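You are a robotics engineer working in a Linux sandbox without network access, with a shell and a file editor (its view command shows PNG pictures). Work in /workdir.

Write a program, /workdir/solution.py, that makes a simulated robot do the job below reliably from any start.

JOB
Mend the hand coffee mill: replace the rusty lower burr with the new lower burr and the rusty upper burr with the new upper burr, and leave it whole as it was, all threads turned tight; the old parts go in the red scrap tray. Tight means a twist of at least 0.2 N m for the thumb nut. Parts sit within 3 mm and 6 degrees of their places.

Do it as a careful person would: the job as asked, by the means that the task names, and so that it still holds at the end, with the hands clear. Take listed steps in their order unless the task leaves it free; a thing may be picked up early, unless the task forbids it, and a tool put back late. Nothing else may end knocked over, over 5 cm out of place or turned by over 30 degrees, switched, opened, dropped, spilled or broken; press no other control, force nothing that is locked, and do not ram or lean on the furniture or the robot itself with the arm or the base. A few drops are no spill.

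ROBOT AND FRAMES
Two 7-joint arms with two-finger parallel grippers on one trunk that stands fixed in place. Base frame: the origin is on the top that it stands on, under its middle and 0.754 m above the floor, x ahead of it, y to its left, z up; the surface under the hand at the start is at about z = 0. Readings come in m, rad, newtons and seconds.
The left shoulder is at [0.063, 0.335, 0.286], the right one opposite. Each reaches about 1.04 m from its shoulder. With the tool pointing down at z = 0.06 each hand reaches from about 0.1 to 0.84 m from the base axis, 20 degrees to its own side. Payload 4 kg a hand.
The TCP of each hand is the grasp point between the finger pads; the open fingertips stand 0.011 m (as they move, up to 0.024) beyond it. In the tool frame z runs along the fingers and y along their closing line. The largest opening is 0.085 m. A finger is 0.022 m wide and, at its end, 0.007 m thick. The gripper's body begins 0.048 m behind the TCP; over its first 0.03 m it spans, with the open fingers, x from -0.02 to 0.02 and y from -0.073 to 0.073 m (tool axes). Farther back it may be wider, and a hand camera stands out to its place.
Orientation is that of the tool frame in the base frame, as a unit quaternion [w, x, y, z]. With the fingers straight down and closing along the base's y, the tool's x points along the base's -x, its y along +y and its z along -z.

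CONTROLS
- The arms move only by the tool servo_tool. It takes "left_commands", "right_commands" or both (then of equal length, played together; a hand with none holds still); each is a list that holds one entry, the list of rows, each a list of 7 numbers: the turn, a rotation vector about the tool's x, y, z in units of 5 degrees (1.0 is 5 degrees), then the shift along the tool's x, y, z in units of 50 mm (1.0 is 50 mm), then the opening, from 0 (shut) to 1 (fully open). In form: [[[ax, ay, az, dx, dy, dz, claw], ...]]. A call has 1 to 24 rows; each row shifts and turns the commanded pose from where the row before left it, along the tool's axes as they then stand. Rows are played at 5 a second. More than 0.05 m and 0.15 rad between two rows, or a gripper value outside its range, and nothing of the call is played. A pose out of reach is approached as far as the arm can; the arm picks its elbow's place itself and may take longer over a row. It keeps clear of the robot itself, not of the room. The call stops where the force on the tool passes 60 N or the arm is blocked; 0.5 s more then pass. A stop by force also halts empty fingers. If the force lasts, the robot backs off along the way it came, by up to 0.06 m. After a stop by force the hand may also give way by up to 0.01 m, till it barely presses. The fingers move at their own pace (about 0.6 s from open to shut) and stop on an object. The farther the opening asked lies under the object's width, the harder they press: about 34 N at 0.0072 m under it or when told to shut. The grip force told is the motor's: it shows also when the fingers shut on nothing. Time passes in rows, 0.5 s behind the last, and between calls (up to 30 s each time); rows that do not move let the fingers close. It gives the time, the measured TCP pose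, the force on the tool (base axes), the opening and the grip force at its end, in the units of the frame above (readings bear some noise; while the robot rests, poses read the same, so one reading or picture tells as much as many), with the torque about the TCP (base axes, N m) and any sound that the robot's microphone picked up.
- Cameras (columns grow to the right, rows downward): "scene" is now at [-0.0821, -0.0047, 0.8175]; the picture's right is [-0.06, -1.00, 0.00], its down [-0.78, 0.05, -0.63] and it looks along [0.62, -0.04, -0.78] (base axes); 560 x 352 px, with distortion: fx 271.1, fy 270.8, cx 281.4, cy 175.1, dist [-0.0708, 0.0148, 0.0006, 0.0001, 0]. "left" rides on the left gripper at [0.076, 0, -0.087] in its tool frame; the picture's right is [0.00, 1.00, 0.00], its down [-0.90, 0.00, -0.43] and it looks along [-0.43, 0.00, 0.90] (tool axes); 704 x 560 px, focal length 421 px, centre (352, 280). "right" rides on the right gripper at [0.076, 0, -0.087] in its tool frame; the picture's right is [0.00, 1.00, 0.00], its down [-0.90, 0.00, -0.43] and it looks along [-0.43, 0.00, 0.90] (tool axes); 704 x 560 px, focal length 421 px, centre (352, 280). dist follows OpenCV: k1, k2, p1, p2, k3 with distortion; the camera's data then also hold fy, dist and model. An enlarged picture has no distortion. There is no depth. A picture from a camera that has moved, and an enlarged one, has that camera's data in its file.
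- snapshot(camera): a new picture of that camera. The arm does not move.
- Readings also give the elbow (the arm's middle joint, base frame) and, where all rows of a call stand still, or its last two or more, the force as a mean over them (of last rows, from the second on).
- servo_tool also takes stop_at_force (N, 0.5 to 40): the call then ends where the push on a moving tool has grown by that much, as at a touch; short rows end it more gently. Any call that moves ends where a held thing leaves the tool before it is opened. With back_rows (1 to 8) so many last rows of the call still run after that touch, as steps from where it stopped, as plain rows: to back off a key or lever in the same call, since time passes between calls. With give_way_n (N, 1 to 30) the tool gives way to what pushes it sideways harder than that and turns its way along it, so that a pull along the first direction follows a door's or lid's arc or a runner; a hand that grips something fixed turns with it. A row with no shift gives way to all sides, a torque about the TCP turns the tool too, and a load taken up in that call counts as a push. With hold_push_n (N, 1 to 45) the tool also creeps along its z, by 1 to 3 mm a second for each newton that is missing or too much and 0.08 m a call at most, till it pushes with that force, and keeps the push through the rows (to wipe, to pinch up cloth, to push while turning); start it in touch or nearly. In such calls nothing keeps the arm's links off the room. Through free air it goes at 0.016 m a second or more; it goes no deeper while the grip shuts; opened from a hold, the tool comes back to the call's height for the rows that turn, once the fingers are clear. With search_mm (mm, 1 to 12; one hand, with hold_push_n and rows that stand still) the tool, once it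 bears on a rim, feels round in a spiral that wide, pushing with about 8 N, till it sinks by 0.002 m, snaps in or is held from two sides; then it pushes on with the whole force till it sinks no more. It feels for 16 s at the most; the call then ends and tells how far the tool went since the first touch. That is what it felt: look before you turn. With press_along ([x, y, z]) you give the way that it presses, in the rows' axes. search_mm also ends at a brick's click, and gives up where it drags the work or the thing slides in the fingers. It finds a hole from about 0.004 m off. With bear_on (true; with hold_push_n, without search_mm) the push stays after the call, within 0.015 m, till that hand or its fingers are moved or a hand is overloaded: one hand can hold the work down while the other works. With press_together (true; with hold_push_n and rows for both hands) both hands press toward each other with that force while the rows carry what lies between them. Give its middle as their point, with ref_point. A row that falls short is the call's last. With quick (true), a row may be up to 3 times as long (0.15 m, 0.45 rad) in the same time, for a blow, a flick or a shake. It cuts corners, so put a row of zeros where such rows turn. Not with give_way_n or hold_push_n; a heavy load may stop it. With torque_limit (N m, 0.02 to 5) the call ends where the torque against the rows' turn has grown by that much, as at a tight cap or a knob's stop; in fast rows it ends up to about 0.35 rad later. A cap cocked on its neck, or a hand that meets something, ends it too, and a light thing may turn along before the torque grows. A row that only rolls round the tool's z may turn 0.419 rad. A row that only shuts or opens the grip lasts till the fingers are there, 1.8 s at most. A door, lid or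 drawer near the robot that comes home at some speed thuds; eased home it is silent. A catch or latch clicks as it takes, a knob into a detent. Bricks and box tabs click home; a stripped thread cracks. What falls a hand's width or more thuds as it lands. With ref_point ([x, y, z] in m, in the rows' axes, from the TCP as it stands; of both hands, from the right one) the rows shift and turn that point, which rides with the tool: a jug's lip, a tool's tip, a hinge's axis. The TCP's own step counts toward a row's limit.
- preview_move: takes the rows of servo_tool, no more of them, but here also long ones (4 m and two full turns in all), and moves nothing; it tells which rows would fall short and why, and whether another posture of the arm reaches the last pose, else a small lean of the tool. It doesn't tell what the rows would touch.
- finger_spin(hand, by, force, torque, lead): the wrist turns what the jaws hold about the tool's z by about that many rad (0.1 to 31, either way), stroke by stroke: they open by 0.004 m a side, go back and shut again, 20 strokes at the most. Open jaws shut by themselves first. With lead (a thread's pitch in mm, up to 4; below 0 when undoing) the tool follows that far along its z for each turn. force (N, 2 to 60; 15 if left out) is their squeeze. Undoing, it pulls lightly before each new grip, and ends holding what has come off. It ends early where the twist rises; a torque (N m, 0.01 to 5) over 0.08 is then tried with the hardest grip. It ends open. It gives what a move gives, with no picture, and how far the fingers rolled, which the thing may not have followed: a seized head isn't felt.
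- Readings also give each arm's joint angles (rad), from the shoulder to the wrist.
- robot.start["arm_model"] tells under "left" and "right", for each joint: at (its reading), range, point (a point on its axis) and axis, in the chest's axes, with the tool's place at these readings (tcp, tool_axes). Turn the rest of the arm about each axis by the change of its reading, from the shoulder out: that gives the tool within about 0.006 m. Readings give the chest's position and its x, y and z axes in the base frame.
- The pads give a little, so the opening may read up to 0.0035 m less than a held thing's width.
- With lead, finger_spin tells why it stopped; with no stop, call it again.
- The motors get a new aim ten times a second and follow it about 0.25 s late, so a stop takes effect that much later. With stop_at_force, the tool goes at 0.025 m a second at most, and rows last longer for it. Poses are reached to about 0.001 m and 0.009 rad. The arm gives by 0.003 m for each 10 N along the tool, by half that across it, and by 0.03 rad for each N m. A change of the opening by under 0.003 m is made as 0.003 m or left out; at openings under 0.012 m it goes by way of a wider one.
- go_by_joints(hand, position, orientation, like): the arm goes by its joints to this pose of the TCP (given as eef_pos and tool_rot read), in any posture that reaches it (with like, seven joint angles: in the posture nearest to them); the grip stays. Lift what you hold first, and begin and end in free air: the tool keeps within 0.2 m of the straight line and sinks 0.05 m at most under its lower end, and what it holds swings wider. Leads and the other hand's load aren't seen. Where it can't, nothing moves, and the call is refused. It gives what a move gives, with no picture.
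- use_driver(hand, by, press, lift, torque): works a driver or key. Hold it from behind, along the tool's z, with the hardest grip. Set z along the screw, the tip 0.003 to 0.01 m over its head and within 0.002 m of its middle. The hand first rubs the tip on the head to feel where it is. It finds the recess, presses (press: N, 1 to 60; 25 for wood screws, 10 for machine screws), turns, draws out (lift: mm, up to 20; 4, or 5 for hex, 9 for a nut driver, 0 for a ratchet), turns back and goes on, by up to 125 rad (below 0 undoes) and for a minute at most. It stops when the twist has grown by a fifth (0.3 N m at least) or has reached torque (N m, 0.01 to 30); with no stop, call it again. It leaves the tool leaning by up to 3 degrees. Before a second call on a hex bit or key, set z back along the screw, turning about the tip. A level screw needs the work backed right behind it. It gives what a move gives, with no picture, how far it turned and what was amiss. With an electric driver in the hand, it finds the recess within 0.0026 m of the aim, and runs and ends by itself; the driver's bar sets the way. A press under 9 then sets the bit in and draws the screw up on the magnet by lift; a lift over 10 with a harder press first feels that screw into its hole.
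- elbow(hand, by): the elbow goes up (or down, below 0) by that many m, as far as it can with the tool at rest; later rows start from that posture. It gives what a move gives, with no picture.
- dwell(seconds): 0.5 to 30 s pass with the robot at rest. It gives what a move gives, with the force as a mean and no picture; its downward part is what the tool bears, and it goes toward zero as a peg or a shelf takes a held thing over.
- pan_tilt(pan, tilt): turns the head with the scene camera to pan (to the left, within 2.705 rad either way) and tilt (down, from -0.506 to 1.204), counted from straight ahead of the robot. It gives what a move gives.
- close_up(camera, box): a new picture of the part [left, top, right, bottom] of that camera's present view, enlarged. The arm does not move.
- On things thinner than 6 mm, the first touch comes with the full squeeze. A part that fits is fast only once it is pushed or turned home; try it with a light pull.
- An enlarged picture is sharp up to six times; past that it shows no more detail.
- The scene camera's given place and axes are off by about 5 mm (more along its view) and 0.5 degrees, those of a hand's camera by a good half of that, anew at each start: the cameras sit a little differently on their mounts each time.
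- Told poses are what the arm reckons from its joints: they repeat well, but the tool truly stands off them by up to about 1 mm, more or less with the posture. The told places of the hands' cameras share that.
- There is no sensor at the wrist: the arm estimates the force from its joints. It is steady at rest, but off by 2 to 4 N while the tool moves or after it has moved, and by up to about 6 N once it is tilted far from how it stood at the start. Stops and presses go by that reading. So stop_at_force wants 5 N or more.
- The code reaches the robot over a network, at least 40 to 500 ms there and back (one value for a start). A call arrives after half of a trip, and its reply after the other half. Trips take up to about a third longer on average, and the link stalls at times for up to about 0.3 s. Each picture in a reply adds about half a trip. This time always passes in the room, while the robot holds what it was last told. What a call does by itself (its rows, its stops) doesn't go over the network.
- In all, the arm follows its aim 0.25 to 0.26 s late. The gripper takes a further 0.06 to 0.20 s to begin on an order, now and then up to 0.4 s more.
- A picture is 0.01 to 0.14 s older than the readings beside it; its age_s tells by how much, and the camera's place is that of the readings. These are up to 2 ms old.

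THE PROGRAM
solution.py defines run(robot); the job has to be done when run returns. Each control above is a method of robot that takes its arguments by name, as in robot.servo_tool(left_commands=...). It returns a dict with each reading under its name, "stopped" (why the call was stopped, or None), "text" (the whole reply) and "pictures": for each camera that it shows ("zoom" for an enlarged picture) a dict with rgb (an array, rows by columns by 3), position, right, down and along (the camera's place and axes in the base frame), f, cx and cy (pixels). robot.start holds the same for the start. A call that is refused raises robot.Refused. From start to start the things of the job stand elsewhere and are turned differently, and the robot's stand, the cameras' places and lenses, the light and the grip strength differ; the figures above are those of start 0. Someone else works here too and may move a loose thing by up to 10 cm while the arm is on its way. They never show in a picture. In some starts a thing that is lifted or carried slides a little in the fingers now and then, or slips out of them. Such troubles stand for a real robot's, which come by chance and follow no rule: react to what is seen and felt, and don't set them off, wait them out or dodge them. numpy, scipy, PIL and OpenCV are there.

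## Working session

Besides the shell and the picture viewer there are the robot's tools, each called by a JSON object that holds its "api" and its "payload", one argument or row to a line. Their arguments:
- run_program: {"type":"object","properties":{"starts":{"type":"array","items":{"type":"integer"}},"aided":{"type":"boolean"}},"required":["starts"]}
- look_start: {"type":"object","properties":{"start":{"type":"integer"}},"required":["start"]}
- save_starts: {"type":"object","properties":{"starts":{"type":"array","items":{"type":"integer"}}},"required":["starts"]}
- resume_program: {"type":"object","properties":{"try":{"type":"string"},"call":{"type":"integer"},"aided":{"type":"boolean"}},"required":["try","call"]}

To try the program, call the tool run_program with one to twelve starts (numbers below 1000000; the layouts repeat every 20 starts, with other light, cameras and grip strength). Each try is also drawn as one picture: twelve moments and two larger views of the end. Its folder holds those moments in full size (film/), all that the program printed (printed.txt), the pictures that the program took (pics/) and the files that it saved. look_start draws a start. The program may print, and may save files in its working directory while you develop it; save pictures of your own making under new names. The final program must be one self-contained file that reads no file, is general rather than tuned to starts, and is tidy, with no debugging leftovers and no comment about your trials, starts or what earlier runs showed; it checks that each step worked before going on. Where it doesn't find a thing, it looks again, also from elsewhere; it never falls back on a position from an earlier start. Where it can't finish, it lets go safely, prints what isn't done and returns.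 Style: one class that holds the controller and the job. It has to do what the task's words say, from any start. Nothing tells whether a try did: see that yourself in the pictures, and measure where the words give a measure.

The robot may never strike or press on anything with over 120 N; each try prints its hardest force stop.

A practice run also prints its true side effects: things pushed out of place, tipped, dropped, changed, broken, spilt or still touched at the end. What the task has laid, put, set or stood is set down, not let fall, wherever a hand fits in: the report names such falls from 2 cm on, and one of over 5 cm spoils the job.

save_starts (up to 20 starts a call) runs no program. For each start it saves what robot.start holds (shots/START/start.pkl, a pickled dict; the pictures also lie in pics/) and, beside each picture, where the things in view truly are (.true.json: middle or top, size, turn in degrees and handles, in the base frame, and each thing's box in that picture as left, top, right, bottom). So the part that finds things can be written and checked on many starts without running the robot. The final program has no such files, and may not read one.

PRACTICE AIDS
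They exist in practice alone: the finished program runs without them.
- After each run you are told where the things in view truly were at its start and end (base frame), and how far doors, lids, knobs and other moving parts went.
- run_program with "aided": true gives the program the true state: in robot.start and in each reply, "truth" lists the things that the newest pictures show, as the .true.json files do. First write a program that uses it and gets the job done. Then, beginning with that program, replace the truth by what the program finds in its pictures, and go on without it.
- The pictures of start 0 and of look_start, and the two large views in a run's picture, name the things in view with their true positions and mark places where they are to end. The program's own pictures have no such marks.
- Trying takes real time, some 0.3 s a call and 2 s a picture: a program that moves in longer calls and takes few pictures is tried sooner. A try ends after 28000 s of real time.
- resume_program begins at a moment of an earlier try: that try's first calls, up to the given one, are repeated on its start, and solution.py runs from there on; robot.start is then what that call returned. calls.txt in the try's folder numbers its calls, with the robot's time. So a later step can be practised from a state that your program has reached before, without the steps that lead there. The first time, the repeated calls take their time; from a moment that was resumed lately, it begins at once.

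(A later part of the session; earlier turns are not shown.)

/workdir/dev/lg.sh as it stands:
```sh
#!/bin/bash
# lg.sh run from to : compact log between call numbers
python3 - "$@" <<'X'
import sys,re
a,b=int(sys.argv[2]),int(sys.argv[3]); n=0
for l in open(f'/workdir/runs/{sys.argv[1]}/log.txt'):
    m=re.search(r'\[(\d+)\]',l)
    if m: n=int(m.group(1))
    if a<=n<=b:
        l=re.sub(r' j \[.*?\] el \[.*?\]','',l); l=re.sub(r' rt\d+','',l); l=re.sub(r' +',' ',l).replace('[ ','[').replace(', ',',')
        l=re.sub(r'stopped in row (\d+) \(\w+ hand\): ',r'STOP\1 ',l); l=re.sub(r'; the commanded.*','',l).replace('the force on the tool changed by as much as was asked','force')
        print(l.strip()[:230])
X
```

```bash
cd /workdir; dev/lg.sh 012_start0 346 358; dev/lg.sh 012_start0 490 503 | cut -c1-140 | tail -5; echo; dev/lg.sh 012_start0 208 213;  dev/lg.sh 012_start0 245 252; dev/lg.sh 012_start0 263 271; dev/lg.sh 012_start0 54 58 | cut -c1-150
```

```text
[346] t842.7 r twist.roll [503.6 20.3 264.4] h-14.7 e [-0.1 0. 0. ] [-0. 0. 1.7] F [0.9,0.2,-0.8] Tz 0.41 w 0.0276
[347] dwell F [1.5,0.7,-0.8] T [-0.13,0.27,0.23]
[348] t845.6 r twist.fingers [503.6 20.3 264.3] h-15.7 e [-0.1 0. -0.1] [-0.1 0.1 -1. ] F [0.8,0.6,-0.8] Tz 0.01 w 0.0423
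[349] dwell F [0.7,0.6,-0.8] T [-0.19,0.19,0.01]
[350] t848.2 r stroke.fingers [503.6 20.3 264.3] h-15.7 e [-0.1 0. -0.1] [-0.1 0.1 -1. ] F [0.8,0.7,-0.8] Tz 0.01 w 0.0423
[351] t852.4 r stroke.roll [503.5 19.9 264.1] h188.9 e [-0.2 -0.4 -0.3] [-0.1 -0.2 -1.1] F [-0.6,-0.6,-0.5] Tz 0.12 w 0.0423
[352] t854.2 r grip.fingers [503.4 20.2 264.2] h188.8 e [-0.3 -0.1 -0.2] [-0.1 -0.1 -1.2] F [-0.4,-0.4,-0.4] Tz 0.13 w 0.0276
[353] t855.5 r stroke.roll [503.2 20.2 264.2] h186.5 e [-0.5 -0.1 0.8] [0. -0.1 -63.5] F [0.5,0.2,0.2] Tz -0.02 w 0.0276 ['STOP2 the torque grew by the amount asked
[354] t856.7 r twist.roll [503.2 20. 264.2] h186.2 e [0. -0.2 0. ] [-0. 0.1 1.2] F [0.7,-0.2,-0.1] Tz 0.54 w 0.0276
[355] dwell F [0.7,-0.4,0.8] T [-0.07,0.18,0.29]
[356] t859.3 r twist.roll [503.2 20. 264.2] h184.7 e [0. -0.2 0. ] [-0. 0.2 1.2] F [0.4,-0.2,0.4] Tz 0.45 w 0.0276
[357] dwell F [0.1,-0.2,0.5] T [0.03,0.02,0.26]
[358] t861.9 r twist.roll [503.1 20. 264.2] h183.2 e [-0.1 -0.2 0. ] [-0.1 0. 1.2] F [0.9,-0.5,-0.4] Tz 0.44 w 0.0276
~~~~~~~~~~~~^^^^^^^^^
File "solution.py",line 924,in tighten
raise RuntimeError("the thumb nut does not get tight")
RuntimeError: the thumb nut does not get tight


[210] t515.7 r lower.feel [502.3 15.5 139.6] h70.1 e [1. 1. 3.8] [0.1 0. 0.1] F [1.3,-1.4,-3.0] Tz 0.04 w 0.054
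[211] t518.1 r let_go.fingers [502.3 15.5 139.5] h70.0 e [1. 1. 3.7] [-0.1 0.1 -0. ] F [0.5,-1.0,-5.8] Tz 0.06 w 0.0748
[212] t520.6 r travel.move [501.6 14.5 310.2] h69.9 e [0.4 0.7 0.2] [0.1 0. -0.1] F [1.4,-2.0,-5.6] Tz 0.24 w 0.0748
FIT [213] new lower burr sup 0.82 col 1.00 teeth 0.0366 [503.5 19.9 116.3] lean 0.0 yaw 70.1 moved [0.1 -0. 0.3] TRUE [0.505,0.02,0.123] [0.116,0.129] yaw 159.0 tilt 0
STEP ('right','new upper burr','mill') call 213 cpu 7
[245] t593.4 l travel.move [504.7 23.5 353.1] h-90.0 e [0.4 -0.4 0.4] [0.2 0.2 0. ] F [-0.9,1.0,-5.3] Tz -0.01 w 0.054
[246] t594.6 l travel.move [504.6 24.1 339.8] h-90.0 e [0.3 0.2 0. ] [0. 0.2 0. ] F [-3.1,2.1,-5.3] Tz 0.34 w 0.054
[249] t608.6 l lower.feel [504.8 22.1 182. ] h-89.9 e [0.5 -1.8 3.3] [0.1 0.3 0.1] F [-1.9,1.8,-3.3] Tz 0.26 w 0.054 ["STOP6 force
[250] t610.0 l let_go.fingers [504.8 21.9 182.3] h-90.0 e [0.5 -2. 0.3] [0.2 0.2 0. ] F [-1.4,0.8,-0.4] Tz 0.17 w 0.0765
[251] t611.8 l travel.move [504.1 23.1 310.2] h-89.9 e [-0.1 -2.4 0.2] [0.1 0.1 0.1] F [-1.4,0.1,-1.4] Tz 0.1 w 0.0765
FIT [252] housing sup 0.78 col 0.75 [503.9 18.1 103.5] lean 0.1 yaw -89.9 moved [-0.3 -0.9 -0.5] TRUE [0.505,0.019,0.139] [0.104,0.174] yaw 91.0 tilt 0
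STEP ('left','hopper','mill') call 252 cpu 9
FIT [263] housing sup 0.87 col 0.50 [504.4 18.1 103.6] lean 0.2 yaw -89.9 moved [0.5 0.1 -0.4] TRUE [0.505,0.019,0.139] [0.104,0.174] yaw 91.0 tilt 0
FIT [264] hopper sup 0.92 col 0.77 [503.7 57.8 274.8] lean 0.2 yaw -90.0 moved [-0.2 0.4 0.2] TRUE [0.505,0.058,0.302] [0.275,0.329] yaw 89.0 tilt 0
[265] t638.3 l travel.move [461.5 17.4 340.9] h-90.0 e [-0.2 -0.2 0.1] [-0.2 0. 0. ] F [-1.1,1.0,-0.3] Tz 0.02 w 0.0044
[266] t640.2 l travel.move [461.6 17.4 327.3] h-90.0 e [-0.1 -0.2 0.3] [-0.2 0. 0. ] F [-0.5,0.9,-1.9] Tz 0.06 w 0.0044
[268] t650.9 l lower.feel [461.9 17.6 229.3] h-90.0 e [0.2 0. 3.5] [-0.2 -0.2 -0. ] F [-0.7,1.6,1.2] Tz 0.23 w 0.0044 ["STOP18 force
[269] t652.3 l let_go.fingers [461.9 17.6 229.3] h-90.0 e [0.2 0. 0. ] [-0.2 -0.2 -0. ] F [-0.6,1.3,1.1] Tz 0.22 w 0.0159
[270] t653.6 l travel.move [461.9 18.2 309.7] h-90.0 e [0.3 0.1 -0.3] [-0.2 -0.2 -0. ] F [-0.2,1.1,-0.6] Tz -0.07 w 0.0159
FIT [271] hopper sup 0.90 col 0.88 [504.3 17.4 164. ] lean 0.0 yaw -90.0 moved [-0.1 -0.7 0. ] TRUE [0.505,0.018,0.191] [0.164,0.218] yaw 89.0 tilt 0
STEP ('right','crank','mill') call 271 cpu 9
[54] t133.5 r close_in.feel [504. 20.8 265.8] h70.0 e [-0.1 0.5 0.3] [0. 0. 0.] F [1.6,0.6,0.3] Tz 0.05 w 0.0423
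[55] t134.7 r stroke.fingers [504. 20.8 266.1] h70.0 e [-0.1 0.5 0.6] [0. 0. 0.] F [1.5,0.7,0.3] Tz 0.05 w 0.0423
[56] t138.6 r stroke.roll [504.1 20. 265.4] h-110.4 e [0. -0.3 -0.1] [-0.1 -0.1 -0.4] F [-0.5,-0.4,0.4] Tz -0.09 w 0.0423
[57] t140.6 r grip.fingers [504.2 20.1 265.7] h-110.2 e [0.1 -0.2 0.2] [0.1 -0.1 -0.2] F [0.9,-0.6,-0.2] Tz -0.1 w 0.0276
[58] t146.2 r stroke.roll [503.9 20.4 267.6] h190.1 e [-0.2 0.1 1.1] [-0.1 -0. 0.1] F [-0.8,0.5,0.9] Tz -0.07 w 0.0276
```

```bash
cd /workdir; for s in 0 1 14 19; do echo == $s; grep -E "FIT" runs/012_start$s/log.txt | awk '$2+0>=0' | sed -E 's/ +/ /g; s/\[ /[/g; s/lean/l/; s/ moved.*TRUE/ T/; s/\] \[0\.[0-9]+, 0\.[0-9]+\]/]/; s/yaw/y/g; s/FIT //; s/col [0-9.]+ //' | awk 'NR>20' | grep -E "housing|hopper|crank|base" | tail -17 | grep -v -E "0.0[0-9]+\] y"; grep -c thread_on runs/012_start$s/log.txt; done
```

```text
== 0
 [145] housing sup 0.80 [423.3 438.8 273. ] l 0.2 y -89.8 T [0.424, 0.439, 0.309] y 90.0 tilt 0
 [204] base sup 0.70 [503.4 19.9 10.8] l 0.1 y 0.0 T [0.507, 0.02, 0.131] y 90.0 tilt 0
 [223] base sup 0.69 [503.3 19.9 10.9] l 0.1 y 0.0 T [0.507, 0.02, 0.131] y 90.0 tilt 0
 [243] base sup 0.62 [504.2 19. 11.1] l 0.0 y 0.0 T [0.507, 0.02, 0.131] y 90.0 tilt 0
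 [244] housing sup 0.86 [503.1 160.3 274.3] l 0.3 y -90.1 T [0.504, 0.161, 0.31] y 90.0 tilt 0
 [252] housing sup 0.78 [503.9 18.1 103.5] l 0.1 y -89.9 T [0.505, 0.019, 0.139] y 91.0 tilt 0
 [263] housing sup 0.87 [504.4 18.1 103.6] l 0.2 y -89.9 T [0.505, 0.019, 0.139] y 91.0 tilt 0
 [264] hopper sup 0.92 [503.7 57.8 274.8] l 0.2 y -90.0 T [0.505, 0.058, 0.302] y 89.0 tilt 0
 [271] hopper sup 0.90 [504.3 17.4 164. ] l 0.0 y -90.0 T [0.505, 0.018, 0.191] y 89.0 tilt 0
 [285] hopper sup 0.82 [504.1 18.2 163.9] l 0.0 y -90.0 T [0.505, 0.018, 0.191] y 89.0 tilt 0
 [286] crank sup 0.74 [504.1 18. 281.1] l 1.3 y -90.2 T [0.505, 0.06, 0.305] y 90.0 tilt 0
 [293] crank sup 0.74 [504. 20.3 224.5] l 0.0 y -90.1 T [0.505, 0.064, 0.244] y 90.0 tilt 3
 [303] hopper sup 0.81 [504. 18.6 163.9] l 0.0 y -90.0 T [0.505, 0.018, 0.191] y 89.0 tilt 0
1
== 1
 [145] housing sup 0.79 [454.3 389.8 274.1] l 0.3 y -90.1 T [0.454, 0.39, 0.31] y 90.0 tilt 0
 [204] base sup 0.74 [555.8 -30.1 10.9] l 0.1 y -0.0 T [0.558, -0.03, 0.131] y 90.0 tilt 0
 [224] base sup 0.72 [555.4 -29.8 11. ] l 0.1 y -0.0 T [0.558, -0.03, 0.131] y 90.0 tilt 0
 [243] base sup 0.63 [555. -30. 11.2] l 0.0 y 0.0 T [0.558, -0.03, 0.131] y 90.0 tilt 0
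 [244] housing sup 0.80 [555.6 110.5 276.1] l 0.3 y -90.0 T [0.556, 0.11, 0.312] y 90.0 tilt 0
 [252] housing sup 0.74 [556.3 -31.1 103.7] l 0.1 y -90.1 T [0.556, -0.031, 0.139] y 90.0 tilt 0
 [263] housing sup 0.83 [555.4 -31.7 103.9] l 0.2 y -90.1 T [0.556, -0.031, 0.139] y 90.0 tilt 0
 [264] hopper sup 0.89 [555.8 8.8 274.8] l 0.1 y -89.8 T [0.556, 0.009, 0.301] y 90.0 tilt 0
 [271] hopper sup 0.82 [555.9 -32.7 164.2] l 0.0 y -89.8 T [0.556, -0.032, 0.191] y 90.0 tilt 0
 [285] hopper sup 0.83 [556.4 -31.8 164.1] l 0.0 y -89.8 T [0.556, -0.032, 0.191] y 90.0 tilt 0
 [286] crank sup 0.78 [555.3 -31.9 282. ] l 1.8 y -90.3 T [0.556, 0.011, 0.305] y 90.0 tilt 0
 [293] crank sup 0.74 [555.1 -29.7 224.3] l 0.0 y -89.8 T [0.555, 0.014, 0.245] y 90.0 tilt 1
 [303] hopper sup 0.79 [556.2 -31.7 163.7] l 0.0 y -89.8 T [0.556, -0.032, 0.191] y 90.0 tilt 0
3
== 14
 [147] housing sup 0.81 [424.4 439.9 274.6] l 0.3 y -89.9 T [0.425, 0.44, 0.31] y 91.0 tilt 0
 [207] base sup 0.66 [504.8 18.4 11.4] l 0.1 y 0.0 T [0.508, 0.02, 0.131] y 90.0 tilt 0
 [227] base sup 0.65 [505.1 18.9 10.4] l 0.2 y 0.0 T [0.508, 0.02, 0.131] y 90.0 tilt 0
 [247] base sup 0.60 [504.6 20.4 11. ] l 0.0 y 0.0 T [0.508, 0.02, 0.131] y 90.0 tilt 0
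 [248] housing sup 0.81 [506.3 159.6 274.7] l 0.2 y -90.0 T [0.507, 0.159, 0.311] y 91.0 tilt 0
 [256] housing sup 0.81 [505.3 18.7 103.3] l 0.1 y -90.0 T [0.506, 0.019, 0.139] y 91.0 tilt 0
 [267] housing sup 0.85 [506.2 19.1 103.5] l 0.1 y -90.0 T [0.506, 0.019, 0.139] y 91.0 tilt 0
 [268] hopper sup 0.93 [504.5 60.1 274.5] l 0.2 y -89.8 T [0.505, 0.06, 0.301] y 91.0 tilt 0
 [275] hopper sup 0.90 [506.6 19.7 164.5] l 0.0 y -89.8 T [0.507, 0.019, 0.191] y 91.0 tilt 0
 [289] hopper sup 0.93 [507.3 19.3 163.9] l 0.0 y -89.8 T [0.507, 0.019, 0.191] y 91.0 tilt 0
 [290] crank sup 0.85 [506.3 19.7 281.8] l 1.8 y -90.2 T [0.506, 0.063, 0.305] y 90.0 tilt 0
 [295] crank sup 0.82 [505.3 19.6 224.1] l 0.0 y -91.1 T [0.506, 0.064, 0.244] y 89.0 tilt 3
 [305] hopper sup 0.86 [507.1 19.6 164.1] l 0.0 y -89.8 T [0.507, 0.019, 0.191] y 91.0 tilt 0
1
== 19
 [144] housing sup 0.85 [426.7 438.8 273.7] l 0.3 y -90.0 T [0.426, 0.439, 0.31] y 90.0 tilt 0
 [203] base sup 0.73 [505.6 18.9 10.3] l 0.2 y 0.0 T [0.508, 0.02, 0.131] y 90.0 tilt 0
 [222] base sup 0.68 [505.6 18.9 10.3] l 0.2 y 0.0 T [0.508, 0.02, 0.131] y 90.0 tilt 0
 [242] base sup 0.59 [506.6 18.7 11.2] l 0.0 y 0.0 T [0.508, 0.02, 0.131] y 90.0 tilt 0
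 [243] housing sup 0.87 [505.9 160.5 274.6] l 0.2 y -90.0 T [0.506, 0.161, 0.311] y 90.0 tilt 0
 [251] housing sup 0.85 [506.5 17.5 103.3] l 0.1 y -90.0 T [0.506, 0.018, 0.139] y 90.0 tilt 0
 [262] housing sup 0.87 [505.9 16.9 103.6] l 0.2 y -90.0 T [0.506, 0.018, 0.139] y 90.0 tilt 0
 [263] hopper sup 0.94 [505.6 57.7 274.8] l 0.4 y -90.2 T [0.506, 0.058, 0.302] y 90.0 tilt 0
 [270] hopper sup 0.92 [506.2 16.4 164. ] l 0.1 y -90.1 T [0.506, 0.017, 0.191] y 90.0 tilt 0
 [284] hopper sup 0.90 [506.7 17.4 164.2] l 0.0 y -90.1 T [0.506, 0.017, 0.191] y 90.0 tilt 0
 [285] crank sup 0.80 [506.5 17.2 282.4] l 1.5 y -90.5 T [0.506, 0.061, 0.306] y 90.0 tilt 0
 [292] crank sup 0.79 [505.5 19.4 224.4] l 0.0 y -90.6 T [0.505, 0.064, 0.245] y 90.0 tilt 1
 [302] hopper sup 0.82 [506.9 17.3 163.9] l 0.0 y -90.1 T [0.506, 0.017, 0.191] y 90.0 tilt 0
4
```

```bash
cd /workdir/dev && wc -l core.py tail.py && sed -n 1,330p core.py
```

```text
  973 core.py
  104 tail.py
 1077 total
"""Mend a hand coffee mill: take it apart, swap both burrs and build it up again.

All parts sit on one upright shaft. Burrs and housing are held with the hand
tilted, so that the shaft passes in front of the palm. Things are found by
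fitting their edges to the pictures of the hand cameras.

Poses are 4 x 4 matrices in the base frame; lengths are in m, angles in degrees.
A thing's origin is the middle of its foot (for the crank: of its hub).
"""
from types import SimpleNamespace

import cv2
import numpy as np
from numpy.linalg import inv, norm
from scipy.ndimage import gaussian_filter1d
from scipy.spatial import Delaunay, cKDTree
from scipy.spatial.transform import Rotation

MM = 0.001
UP = np.array([0.0, 0.0, 1.0])


def shift(x=0.0, y=0.0, z=0.0):
    pose = np.eye(4)
    pose[:3, 3] = x, y, z
    return pose


def turn(x=0.0, y=0.0, z=0.0):
    pose = np.eye(4)
    pose[:3, :3] = Rotation.from_rotvec([x, y, z], degrees=True).as_matrix()
    return pose


def turn_of(pose):
    return Rotation.from_matrix(pose[:3, :3]).as_rotvec(degrees=True)


def yaw_of(pose):
    return np.degrees(np.arctan2(-pose[0, 1], pose[1, 1]))


def lean_of(pose):
    return np.degrees(np.arccos(np.clip(pose[2, 2], -1, 1)))


def wrap(angle):
    return (angle + 180) % 360 - 180


def apply(pose, points):
    return points @ pose[:3, :3].T + pose[:3, 3]


def nudge(pose, by, angles=(0, 0, 0)):
    """Shift a pose and turn it about its own origin, both in base axes."""
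    return shift(*(pose[:3, 3] + by)) @ turn(*angles) @ shift(*-pose[:3, 3]) @ pose


def attitude(heading, tilt):
    """Tool with its camera toward the heading, the fingers tilted that way."""
    return turn(z=heading) @ turn(y=-tilt) @ turn(x=180)


def ring(radius, z, count=48, wall=0, x=0):
    """Points, tangents and facing of a round edge, given in mm.

    A top edge faces up; one at the foot of a wall faces out (1) or in (-1).
    """
    angles = np.linspace(0, 2 * np.pi, count, endpoint=False)
    out = np.column_stack([np.cos(angles), np.sin(angles), np.zeros(count)])
    facing = wall * out if wall else np.tile(UP, (count, 1))
    return np.stack([(radius * out + [x, 0, z]) * MM, np.cross(UP, out), facing], 1)


def line(start, end, count=20, wall=0):
    """The same for a straight edge; the outside lies to its right."""
    along = np.subtract(end, start) / norm(np.subtract(end, start))
    facing = wall * np.cross(along, UP) if wall else UP
    return np.array([[p * MM, along, facing] for p in np.linspace(start, end, count)])


def oblong(x, y, z, count=20, wall=0):
    """The same for an oblong with these half sides, less its corners."""
    u, v = x - 9, y - 9
    return np.vstack([line((s * u, s * y, z), (-s * u, s * y, z), count, wall) for s in (-1, 1)]
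                     + [line((s * x, -s * v, z), (s * x, s * v, z), count, wall) for s in (-1, 1)])


def shape(edges, face=None, bulk=(), sag=0, tilt=0, tcp=(0, 0, 0), yaws=(0,), **more):
    """A thing's edges, points of its own colour and points the hand must avoid."""
    sagging = turn(y=-sag)[:3, :3].T
    return SimpleNamespace(
        edges=np.vstack(edges) @ sagging, face=np.vstack(face or edges)[:, 0] @ sagging,
        bulk=np.vstack([*edges, *bulk])[:, 0] @ sagging, sag=sag, tilt=tilt, yaws=yaws,
        grip=shift(*np.multiply(tcp, MM)) @ attitude(0, tilt), **more)


def rusty(burr):
    return SimpleNamespace(**{**vars(burr), "colour": "rust"})


# seat: height of a part's foot over the mill's foot; foot: radius it stands on;
# sag: how it tips when loose; tilt, tcp, width, opening: how it is gripped;
# aside: how far from the mill it waits; back: how far it is held back to see past it.
LOWER_BURR = shape(
    [ring(27.9, 12.3, 72), ring(28, 0, wall=1), ring(5.5, 12, 32), ring(5.5, 0, 16, -1)],
    [ring(23, 12, 16), ring(13, 12, 8)], colour="steel", seat=0.104, foot=0.027,
    tilt=50, tcp=(-6.5, 0, 23), width=0.055, opening=0.074, aside=0.17, back=0.14)
UPPER_BURR = shape(
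    [ring(28, 12, 72), ring(28, 1, wall=1), ring(13, 22, 24), ring(5.5, 22, 32)],
    [ring(23, 12, 16), ring(10, 22, 8)], colour="steel", seat=0.117, foot=0.027,
    tilt=50, tcp=(-6.5, 0, 23), width=0.055, opening=0.074, aside=0.17, back=0.14)
HOUSING = shape(
    [ring(27, 70), ring(20.7, 70), ring(39, 44), ring(39, 0, wall=1)],
    [ring(34, 48, 16), ring(24, 70, 8)], colour="iron", seat=0.092, foot=0.039,
    tilt=50, tcp=(-6.5, 0, 76.5), width=0.054, opening=0.076, aside=0.28, back=0.14)
HOPPER = shape(
    [ring(44.9, 54, 72), ring(41.9, 54, 72), ring(44.9, 38, 24, 1)],
    [ring(42, 54, 16), ring(30, 54, 8)], colour="brass", seat=0.152, foot=0.02,
    tcp=(0, -42.8, 65), width=0.0045, opening=0.016, aside=0.15, back=0.04)
CRANK_ARM = shape(
    [line((-15, side, 11.5), (-66, side, 11.5), 40) for side in (-7, 7)],
    bulk=[ring(13, 44, 12, x=-83)])
CRANK = shape(
    [ring(9, 14, 32), ring(4.35, 14, 32), ring(9, 0, 16, 1), CRANK_ARM.edges],
    [ring(6.5, 14, 8), line((-14, 0, 12), (-60, 0, 12), 10)], [ring(13, 44, 12, x=-83)],
    colour="iron", seat=0.212, foot=0.009, sag=2, yaws=range(0, 360, 8),
    tcp=(-21, 0, 26.5), width=0.014, opening=0.036, aside=0.28, back=0)
NUT = shape(
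    [ring(14.1, 16.5, 64), ring(14.2, 4, 64, 1)], [ring(11, 17, 12), ring(5, 18, 6)],
    colour="brass", seat=0.226, foot=0.0075,
    tcp=(0, 0, 27.5), width=0.028, opening=0.042, aside=0.11, back=0)
TRAY = shape(
    [oblong(75, 45, 25, wall=-1), oblong(75, 45, 1.5, wall=1), oblong(72, 42, 25, 10, 1)],
    [oblong(69, 39, 26, 6)], colour="red", foot=0.045, yaws=range(0, 180, 6))
BASE = shape(
    [ring(49.8, 92, 64), ring(34.2, 97.5, 48)], [ring(44, 92, 24)],
    [ring(88, 88), ring(106, 12), ring(5, 238, 4)], colour="iron", seat=0.0)
BOARD = shape([oblong(120, 340, 0, 60)])

SHAPES = {
    "base": BASE, "rusty lower burr": rusty(LOWER_BURR), "rusty upper burr": rusty(UPPER_BURR),
    "housing": HOUSING, "hopper": HOPPER, "crank": CRANK, "thumb nut": NUT,
    "new lower burr": LOWER_BURR, "new upper burr": UPPER_BURR, "tray": TRAY}
MILL = list(SHAPES)[:7]

STEPS = [
    ("right", "thumb nut", "bench"), ("right", "crank", "bench"),
    ("left", "hopper", "bench"), ("left", "housing", "bench"),
    ("left", "rusty upper burr", "tray"), ("left", "rusty lower burr", "tray"),
    ("right", "new lower burr", "mill"), ("right", "new upper burr", "mill"),
    ("left", "housing", "mill"), ("left", "hopper", "mill"),
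    ("right", "crank", "mill"), ("right", "thumb nut", "mill")]

SIDE = {"left": 1, "right": -1}
OTHER = {"left": "right", "right": "left"}
HEADING = {"left": -90, "right": 70}
SHOULDER = np.array([0.063, 0.335])
FULL_OPENING = 0.085
BOARD_TOP = 0.012
BOARD_HALF = np.array([0.12, 0.34])
TRAY_FLOOR = 0.004
SHAFT_SHOULDER = 0.224
SHAFT_TOP = 0.25
THREAD_PITCH = 0.00125
THREAD_LENGTH = 0.005
STROKE = (-110, 190)
TIGHT = 0.4
ATTEMPTS = 7


class MillMender:
    def __init__(self, robot):
        self.robot = robot
        self.reading = robot.start
        self.held = None
        self.aim = {hand: self.tool(hand) for hand in SIDE}
        self.opening = dict.fromkeys(SIDE, FULL_OPENING)
        self.first_view = {hand: self.view_of(hand, robot.start["pictures"][hand]) for hand in SIDE}
        self.camera_error = {hand: np.eye(4) for hand in SIDE}
        self.place = {name: "mill" if name in MILL else "bench" for name in SHAPES}
        self.pose = {name: shift(z=BOARD_TOP + SHAPES[name].seat) for name in MILL}
        self.board = None
        self.crank_yaw = None
        self.nut_gap = 0.0

    # ---------------------------------------------------------------- moving

    def tool(self, hand):
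        w, x, y, z = self.reading[hand + "_tool_rot"]
        pose = shift(*self.reading[hand + "_eef_pos"])
        pose[:3, :3] = Rotation.from_quat([x, y, z, w]).as_matrix()
        return pose

    def width(self, hand):
        return self.reading[hand + "_gripper_width"]

    @staticmethod
    def heading(hand, tool):
        """The tool's heading, counted within the range of that wrist."""
        middle = -40 * SIDE[hand]
        return middle + wrap(yaw_of(tool) + 180 - middle)

    def path(self, hand, start, goal, step, turn_step=7.5):
        """Poses on the way to the goal, turning the way that the wrist can."""
        swivel = self.heading(hand, goal) - self.heading(hand, start)
        swing = turn_of(inv(turn(z=swivel) @ start) @ goal)
        way = goal[:3, 3] - start[:3, 3]
        count = 1 + int(max(norm(way) / step, np.hypot(swivel, norm(swing)) / turn_step))
        return [nudge(start, k * way, (0, 0, k * swivel)) @ turn(*k * swing)
                for k in np.arange(1, count + 1) / count]

    def play(self, hand, poses, **options):
        """Lead the tool through the poses; tell whether it got to the last one."""
        claw = min(1.0, self.opening[hand] / FULL_OPENING)
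        steps = [inv(a) @ b for a, b in zip([self.aim[hand], *poses], poses)]
        rows = np.round([[*turn_of(s) / 5, *s[:3, 3] / 0.05, claw] for s in steps], 6)
        for first in range(0, len(rows), 24):
            commands = {hand + "_commands": [rows[first:first + 24].tolist()]}
            self.reading = self.robot.servo_tool(**commands, **options)
            through = not self.reading["stopped"] and "out of reach" not in self.reading["text"]
            if not through:
                break
        self.aim[hand] = poses[-1] if through else self.tool(hand)
        self.follow_held(hand)
        return through

    def follow_held(self, hand):
        """Keep track of the part in the fingers and notice when it is gone."""
        if not self.held or self.held.hand != hand:
            return
        name = self.held.name
        self.pose[name] = self.tool(hand) @ self.held.pose
        if ("left the tool" in (self.reading["stopped"] or "")
                or self.width(hand) < 0.4 * SHAPES[name].width):
            self.note_release()
            raise RuntimeError(f"the {name} slipped out of the fingers")

    def move(self, hand, goal):
        """Move in a straight line through free air."""
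        if not self.play(hand, self.path(hand, self.aim[hand], goal, 0.03 if self.held else 0.045)):
            raise RuntimeError(f"the {hand} hand did not get where it should")

    def swing(self, hand, goal):
        """Move by the joints, in short stretches, keeping the elbow up."""
        side = SIDE[hand]
        upright = max(goal[2, 2], self.aim[hand][2, 2]) < -0.99
        for pose in self.path(hand, self.aim[hand], goal, 0.45, 360 if upright else 45):
            x, y = pose[:2, 3] - SHOULDER * (1, side)
            bearing = np.arctan2(y, x)
            wrist = np.radians(self.heading(hand, pose)) - bearing
            self.reading = self.robot.go_by_joints(
                hand=hand, position=pose[:3, 3].tolist(),
                orientation=np.roll(Rotation.from_matrix(pose[:3, :3]).as_quat(), 1).tolist(),
                like=[-side * bearing, 0.4, 0, 1.5, 0, 1.2, -side * wrist])
            self.aim[hand] = self.tool(hand) if self.reading["stopped"] else pose
            self.follow_held(hand)
            if self.reading["stopped"]:
                raise RuntimeError(f"the {hand} hand did not get where it should")

    def travel(self, hand, goal):
        """Go up, across over everything on the bench, and down to the goal."""
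        start, level = self.aim[hand], self.safe_height()
        turning = norm(turn_of(inv(start) @ goal)) > 18
        if turning or norm((goal - start)[:2, 3]) > 0.03:
            if start[2, 3] < level - 0.003:
                self.move(hand, shift(z=level - start[2, 3]) @ start)
            across = self.move if self.held and not turning else self.swing
            across(hand, shift(z=max(0, level - goal[2, 3])) @ goal)
        if not np.allclose(self.aim[hand], goal, atol=1e-4):
            self.move(hand, goal)

    def safe_height(self):
        hanging = 0.035
        if self.held:
            hanging = max(hanging, (self.aim[self.held.hand] - self.pose[self.held.name])[2, 3])
        return SHAFT_TOP + 0.025 + hanging

    def feel(self, hand, by, ledges=(), force=7):
        """Move straight up or down until something resists; tell whether nothing did.

        The hand slows down at the ledges, the distances where a touch is likely.
        """
        start, gone, poses = self.aim[hand], 0.0, []
        while not poses or gone < abs(by):
            slow = any(abs(gone - abs(ledge)) < 0.008 for ledge in ledges)
            gone = min(abs(by), gone + (0.0015 if slow else 0.005))
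            poses.append(shift(z=np.sign(by) * gone) @ start)
        free = self.play(hand, poses, stop_at_force=force)
        if "on the row's line" in self.reading["text"]:
            self.aim[hand] = shift(z=(self.tool(hand) - start)[2, 3]) @ start
        return free

    def roll(self, hand, angle, pitch=0.0, **options):
        """Turn the tool about its own axis, following a thread of that pitch."""
        angles = np.linspace(0, angle, 2 + int(abs(angle) / 23))[1:]
        poses = [self.aim[hand] @ turn(z=a) @ shift(z=pitch * a / 360) for a in angles]
        return self.play(hand, poses, **options)

    def fingers(self, hand, opening):
        self.opening[hand] = opening
        self.play(hand, [self.aim[hand]])

    def stand_by(self, hand):
        """Take a hand out of the other one's way."""
        goal = shift(0.45, 0.37 * SIDE[hand], 0.36) @ attitude(-60 * SIDE[hand], 25)
        if norm((goal - self.aim[hand])[:3, 3]) > 0.02:
            self.travel(hand, goal)

    @staticmethod
    def hand_boxes(opening):
        """Low and high corners of boxes round fingers, palm, camera and wrist."""
        half = opening / 2
        tip = np.sqrt(0.0571 ** 2 - (half - 0.0055) ** 2) - 0.0328
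        finger = np.array([
            [(-0.011, half, tip - 0.038), (0.011, half + 0.007, tip)],
            [(-0.008, half, tip - 0.042), (0.008, half + 0.014, tip - 0.006)],
            [(-0.018, half - 0.001, tip - 0.075), (0.018, half + 0.034, tip - 0.041)]])
        boxes = np.sort([
            *finger, *finger * [1, -1, 1],
            [(-0.02, -0.07, -0.09), (0.02, 0.07, -0.048)],
            [(-0.056, -0.04, -0.15), (0.04, 0.04, -0.083)],
            [(0.06, -0.025, -0.125), (0.098, 0.025, -0.095)],
            [(-0.05, -0.05, -0.36), (0.05, 0.05, -0.15)]], axis=1)
        return boxes[:, 0], boxes[:, 1]

    # ---------------------------------------------------------------- seeing

    def view_of(self, hand, picture):
```

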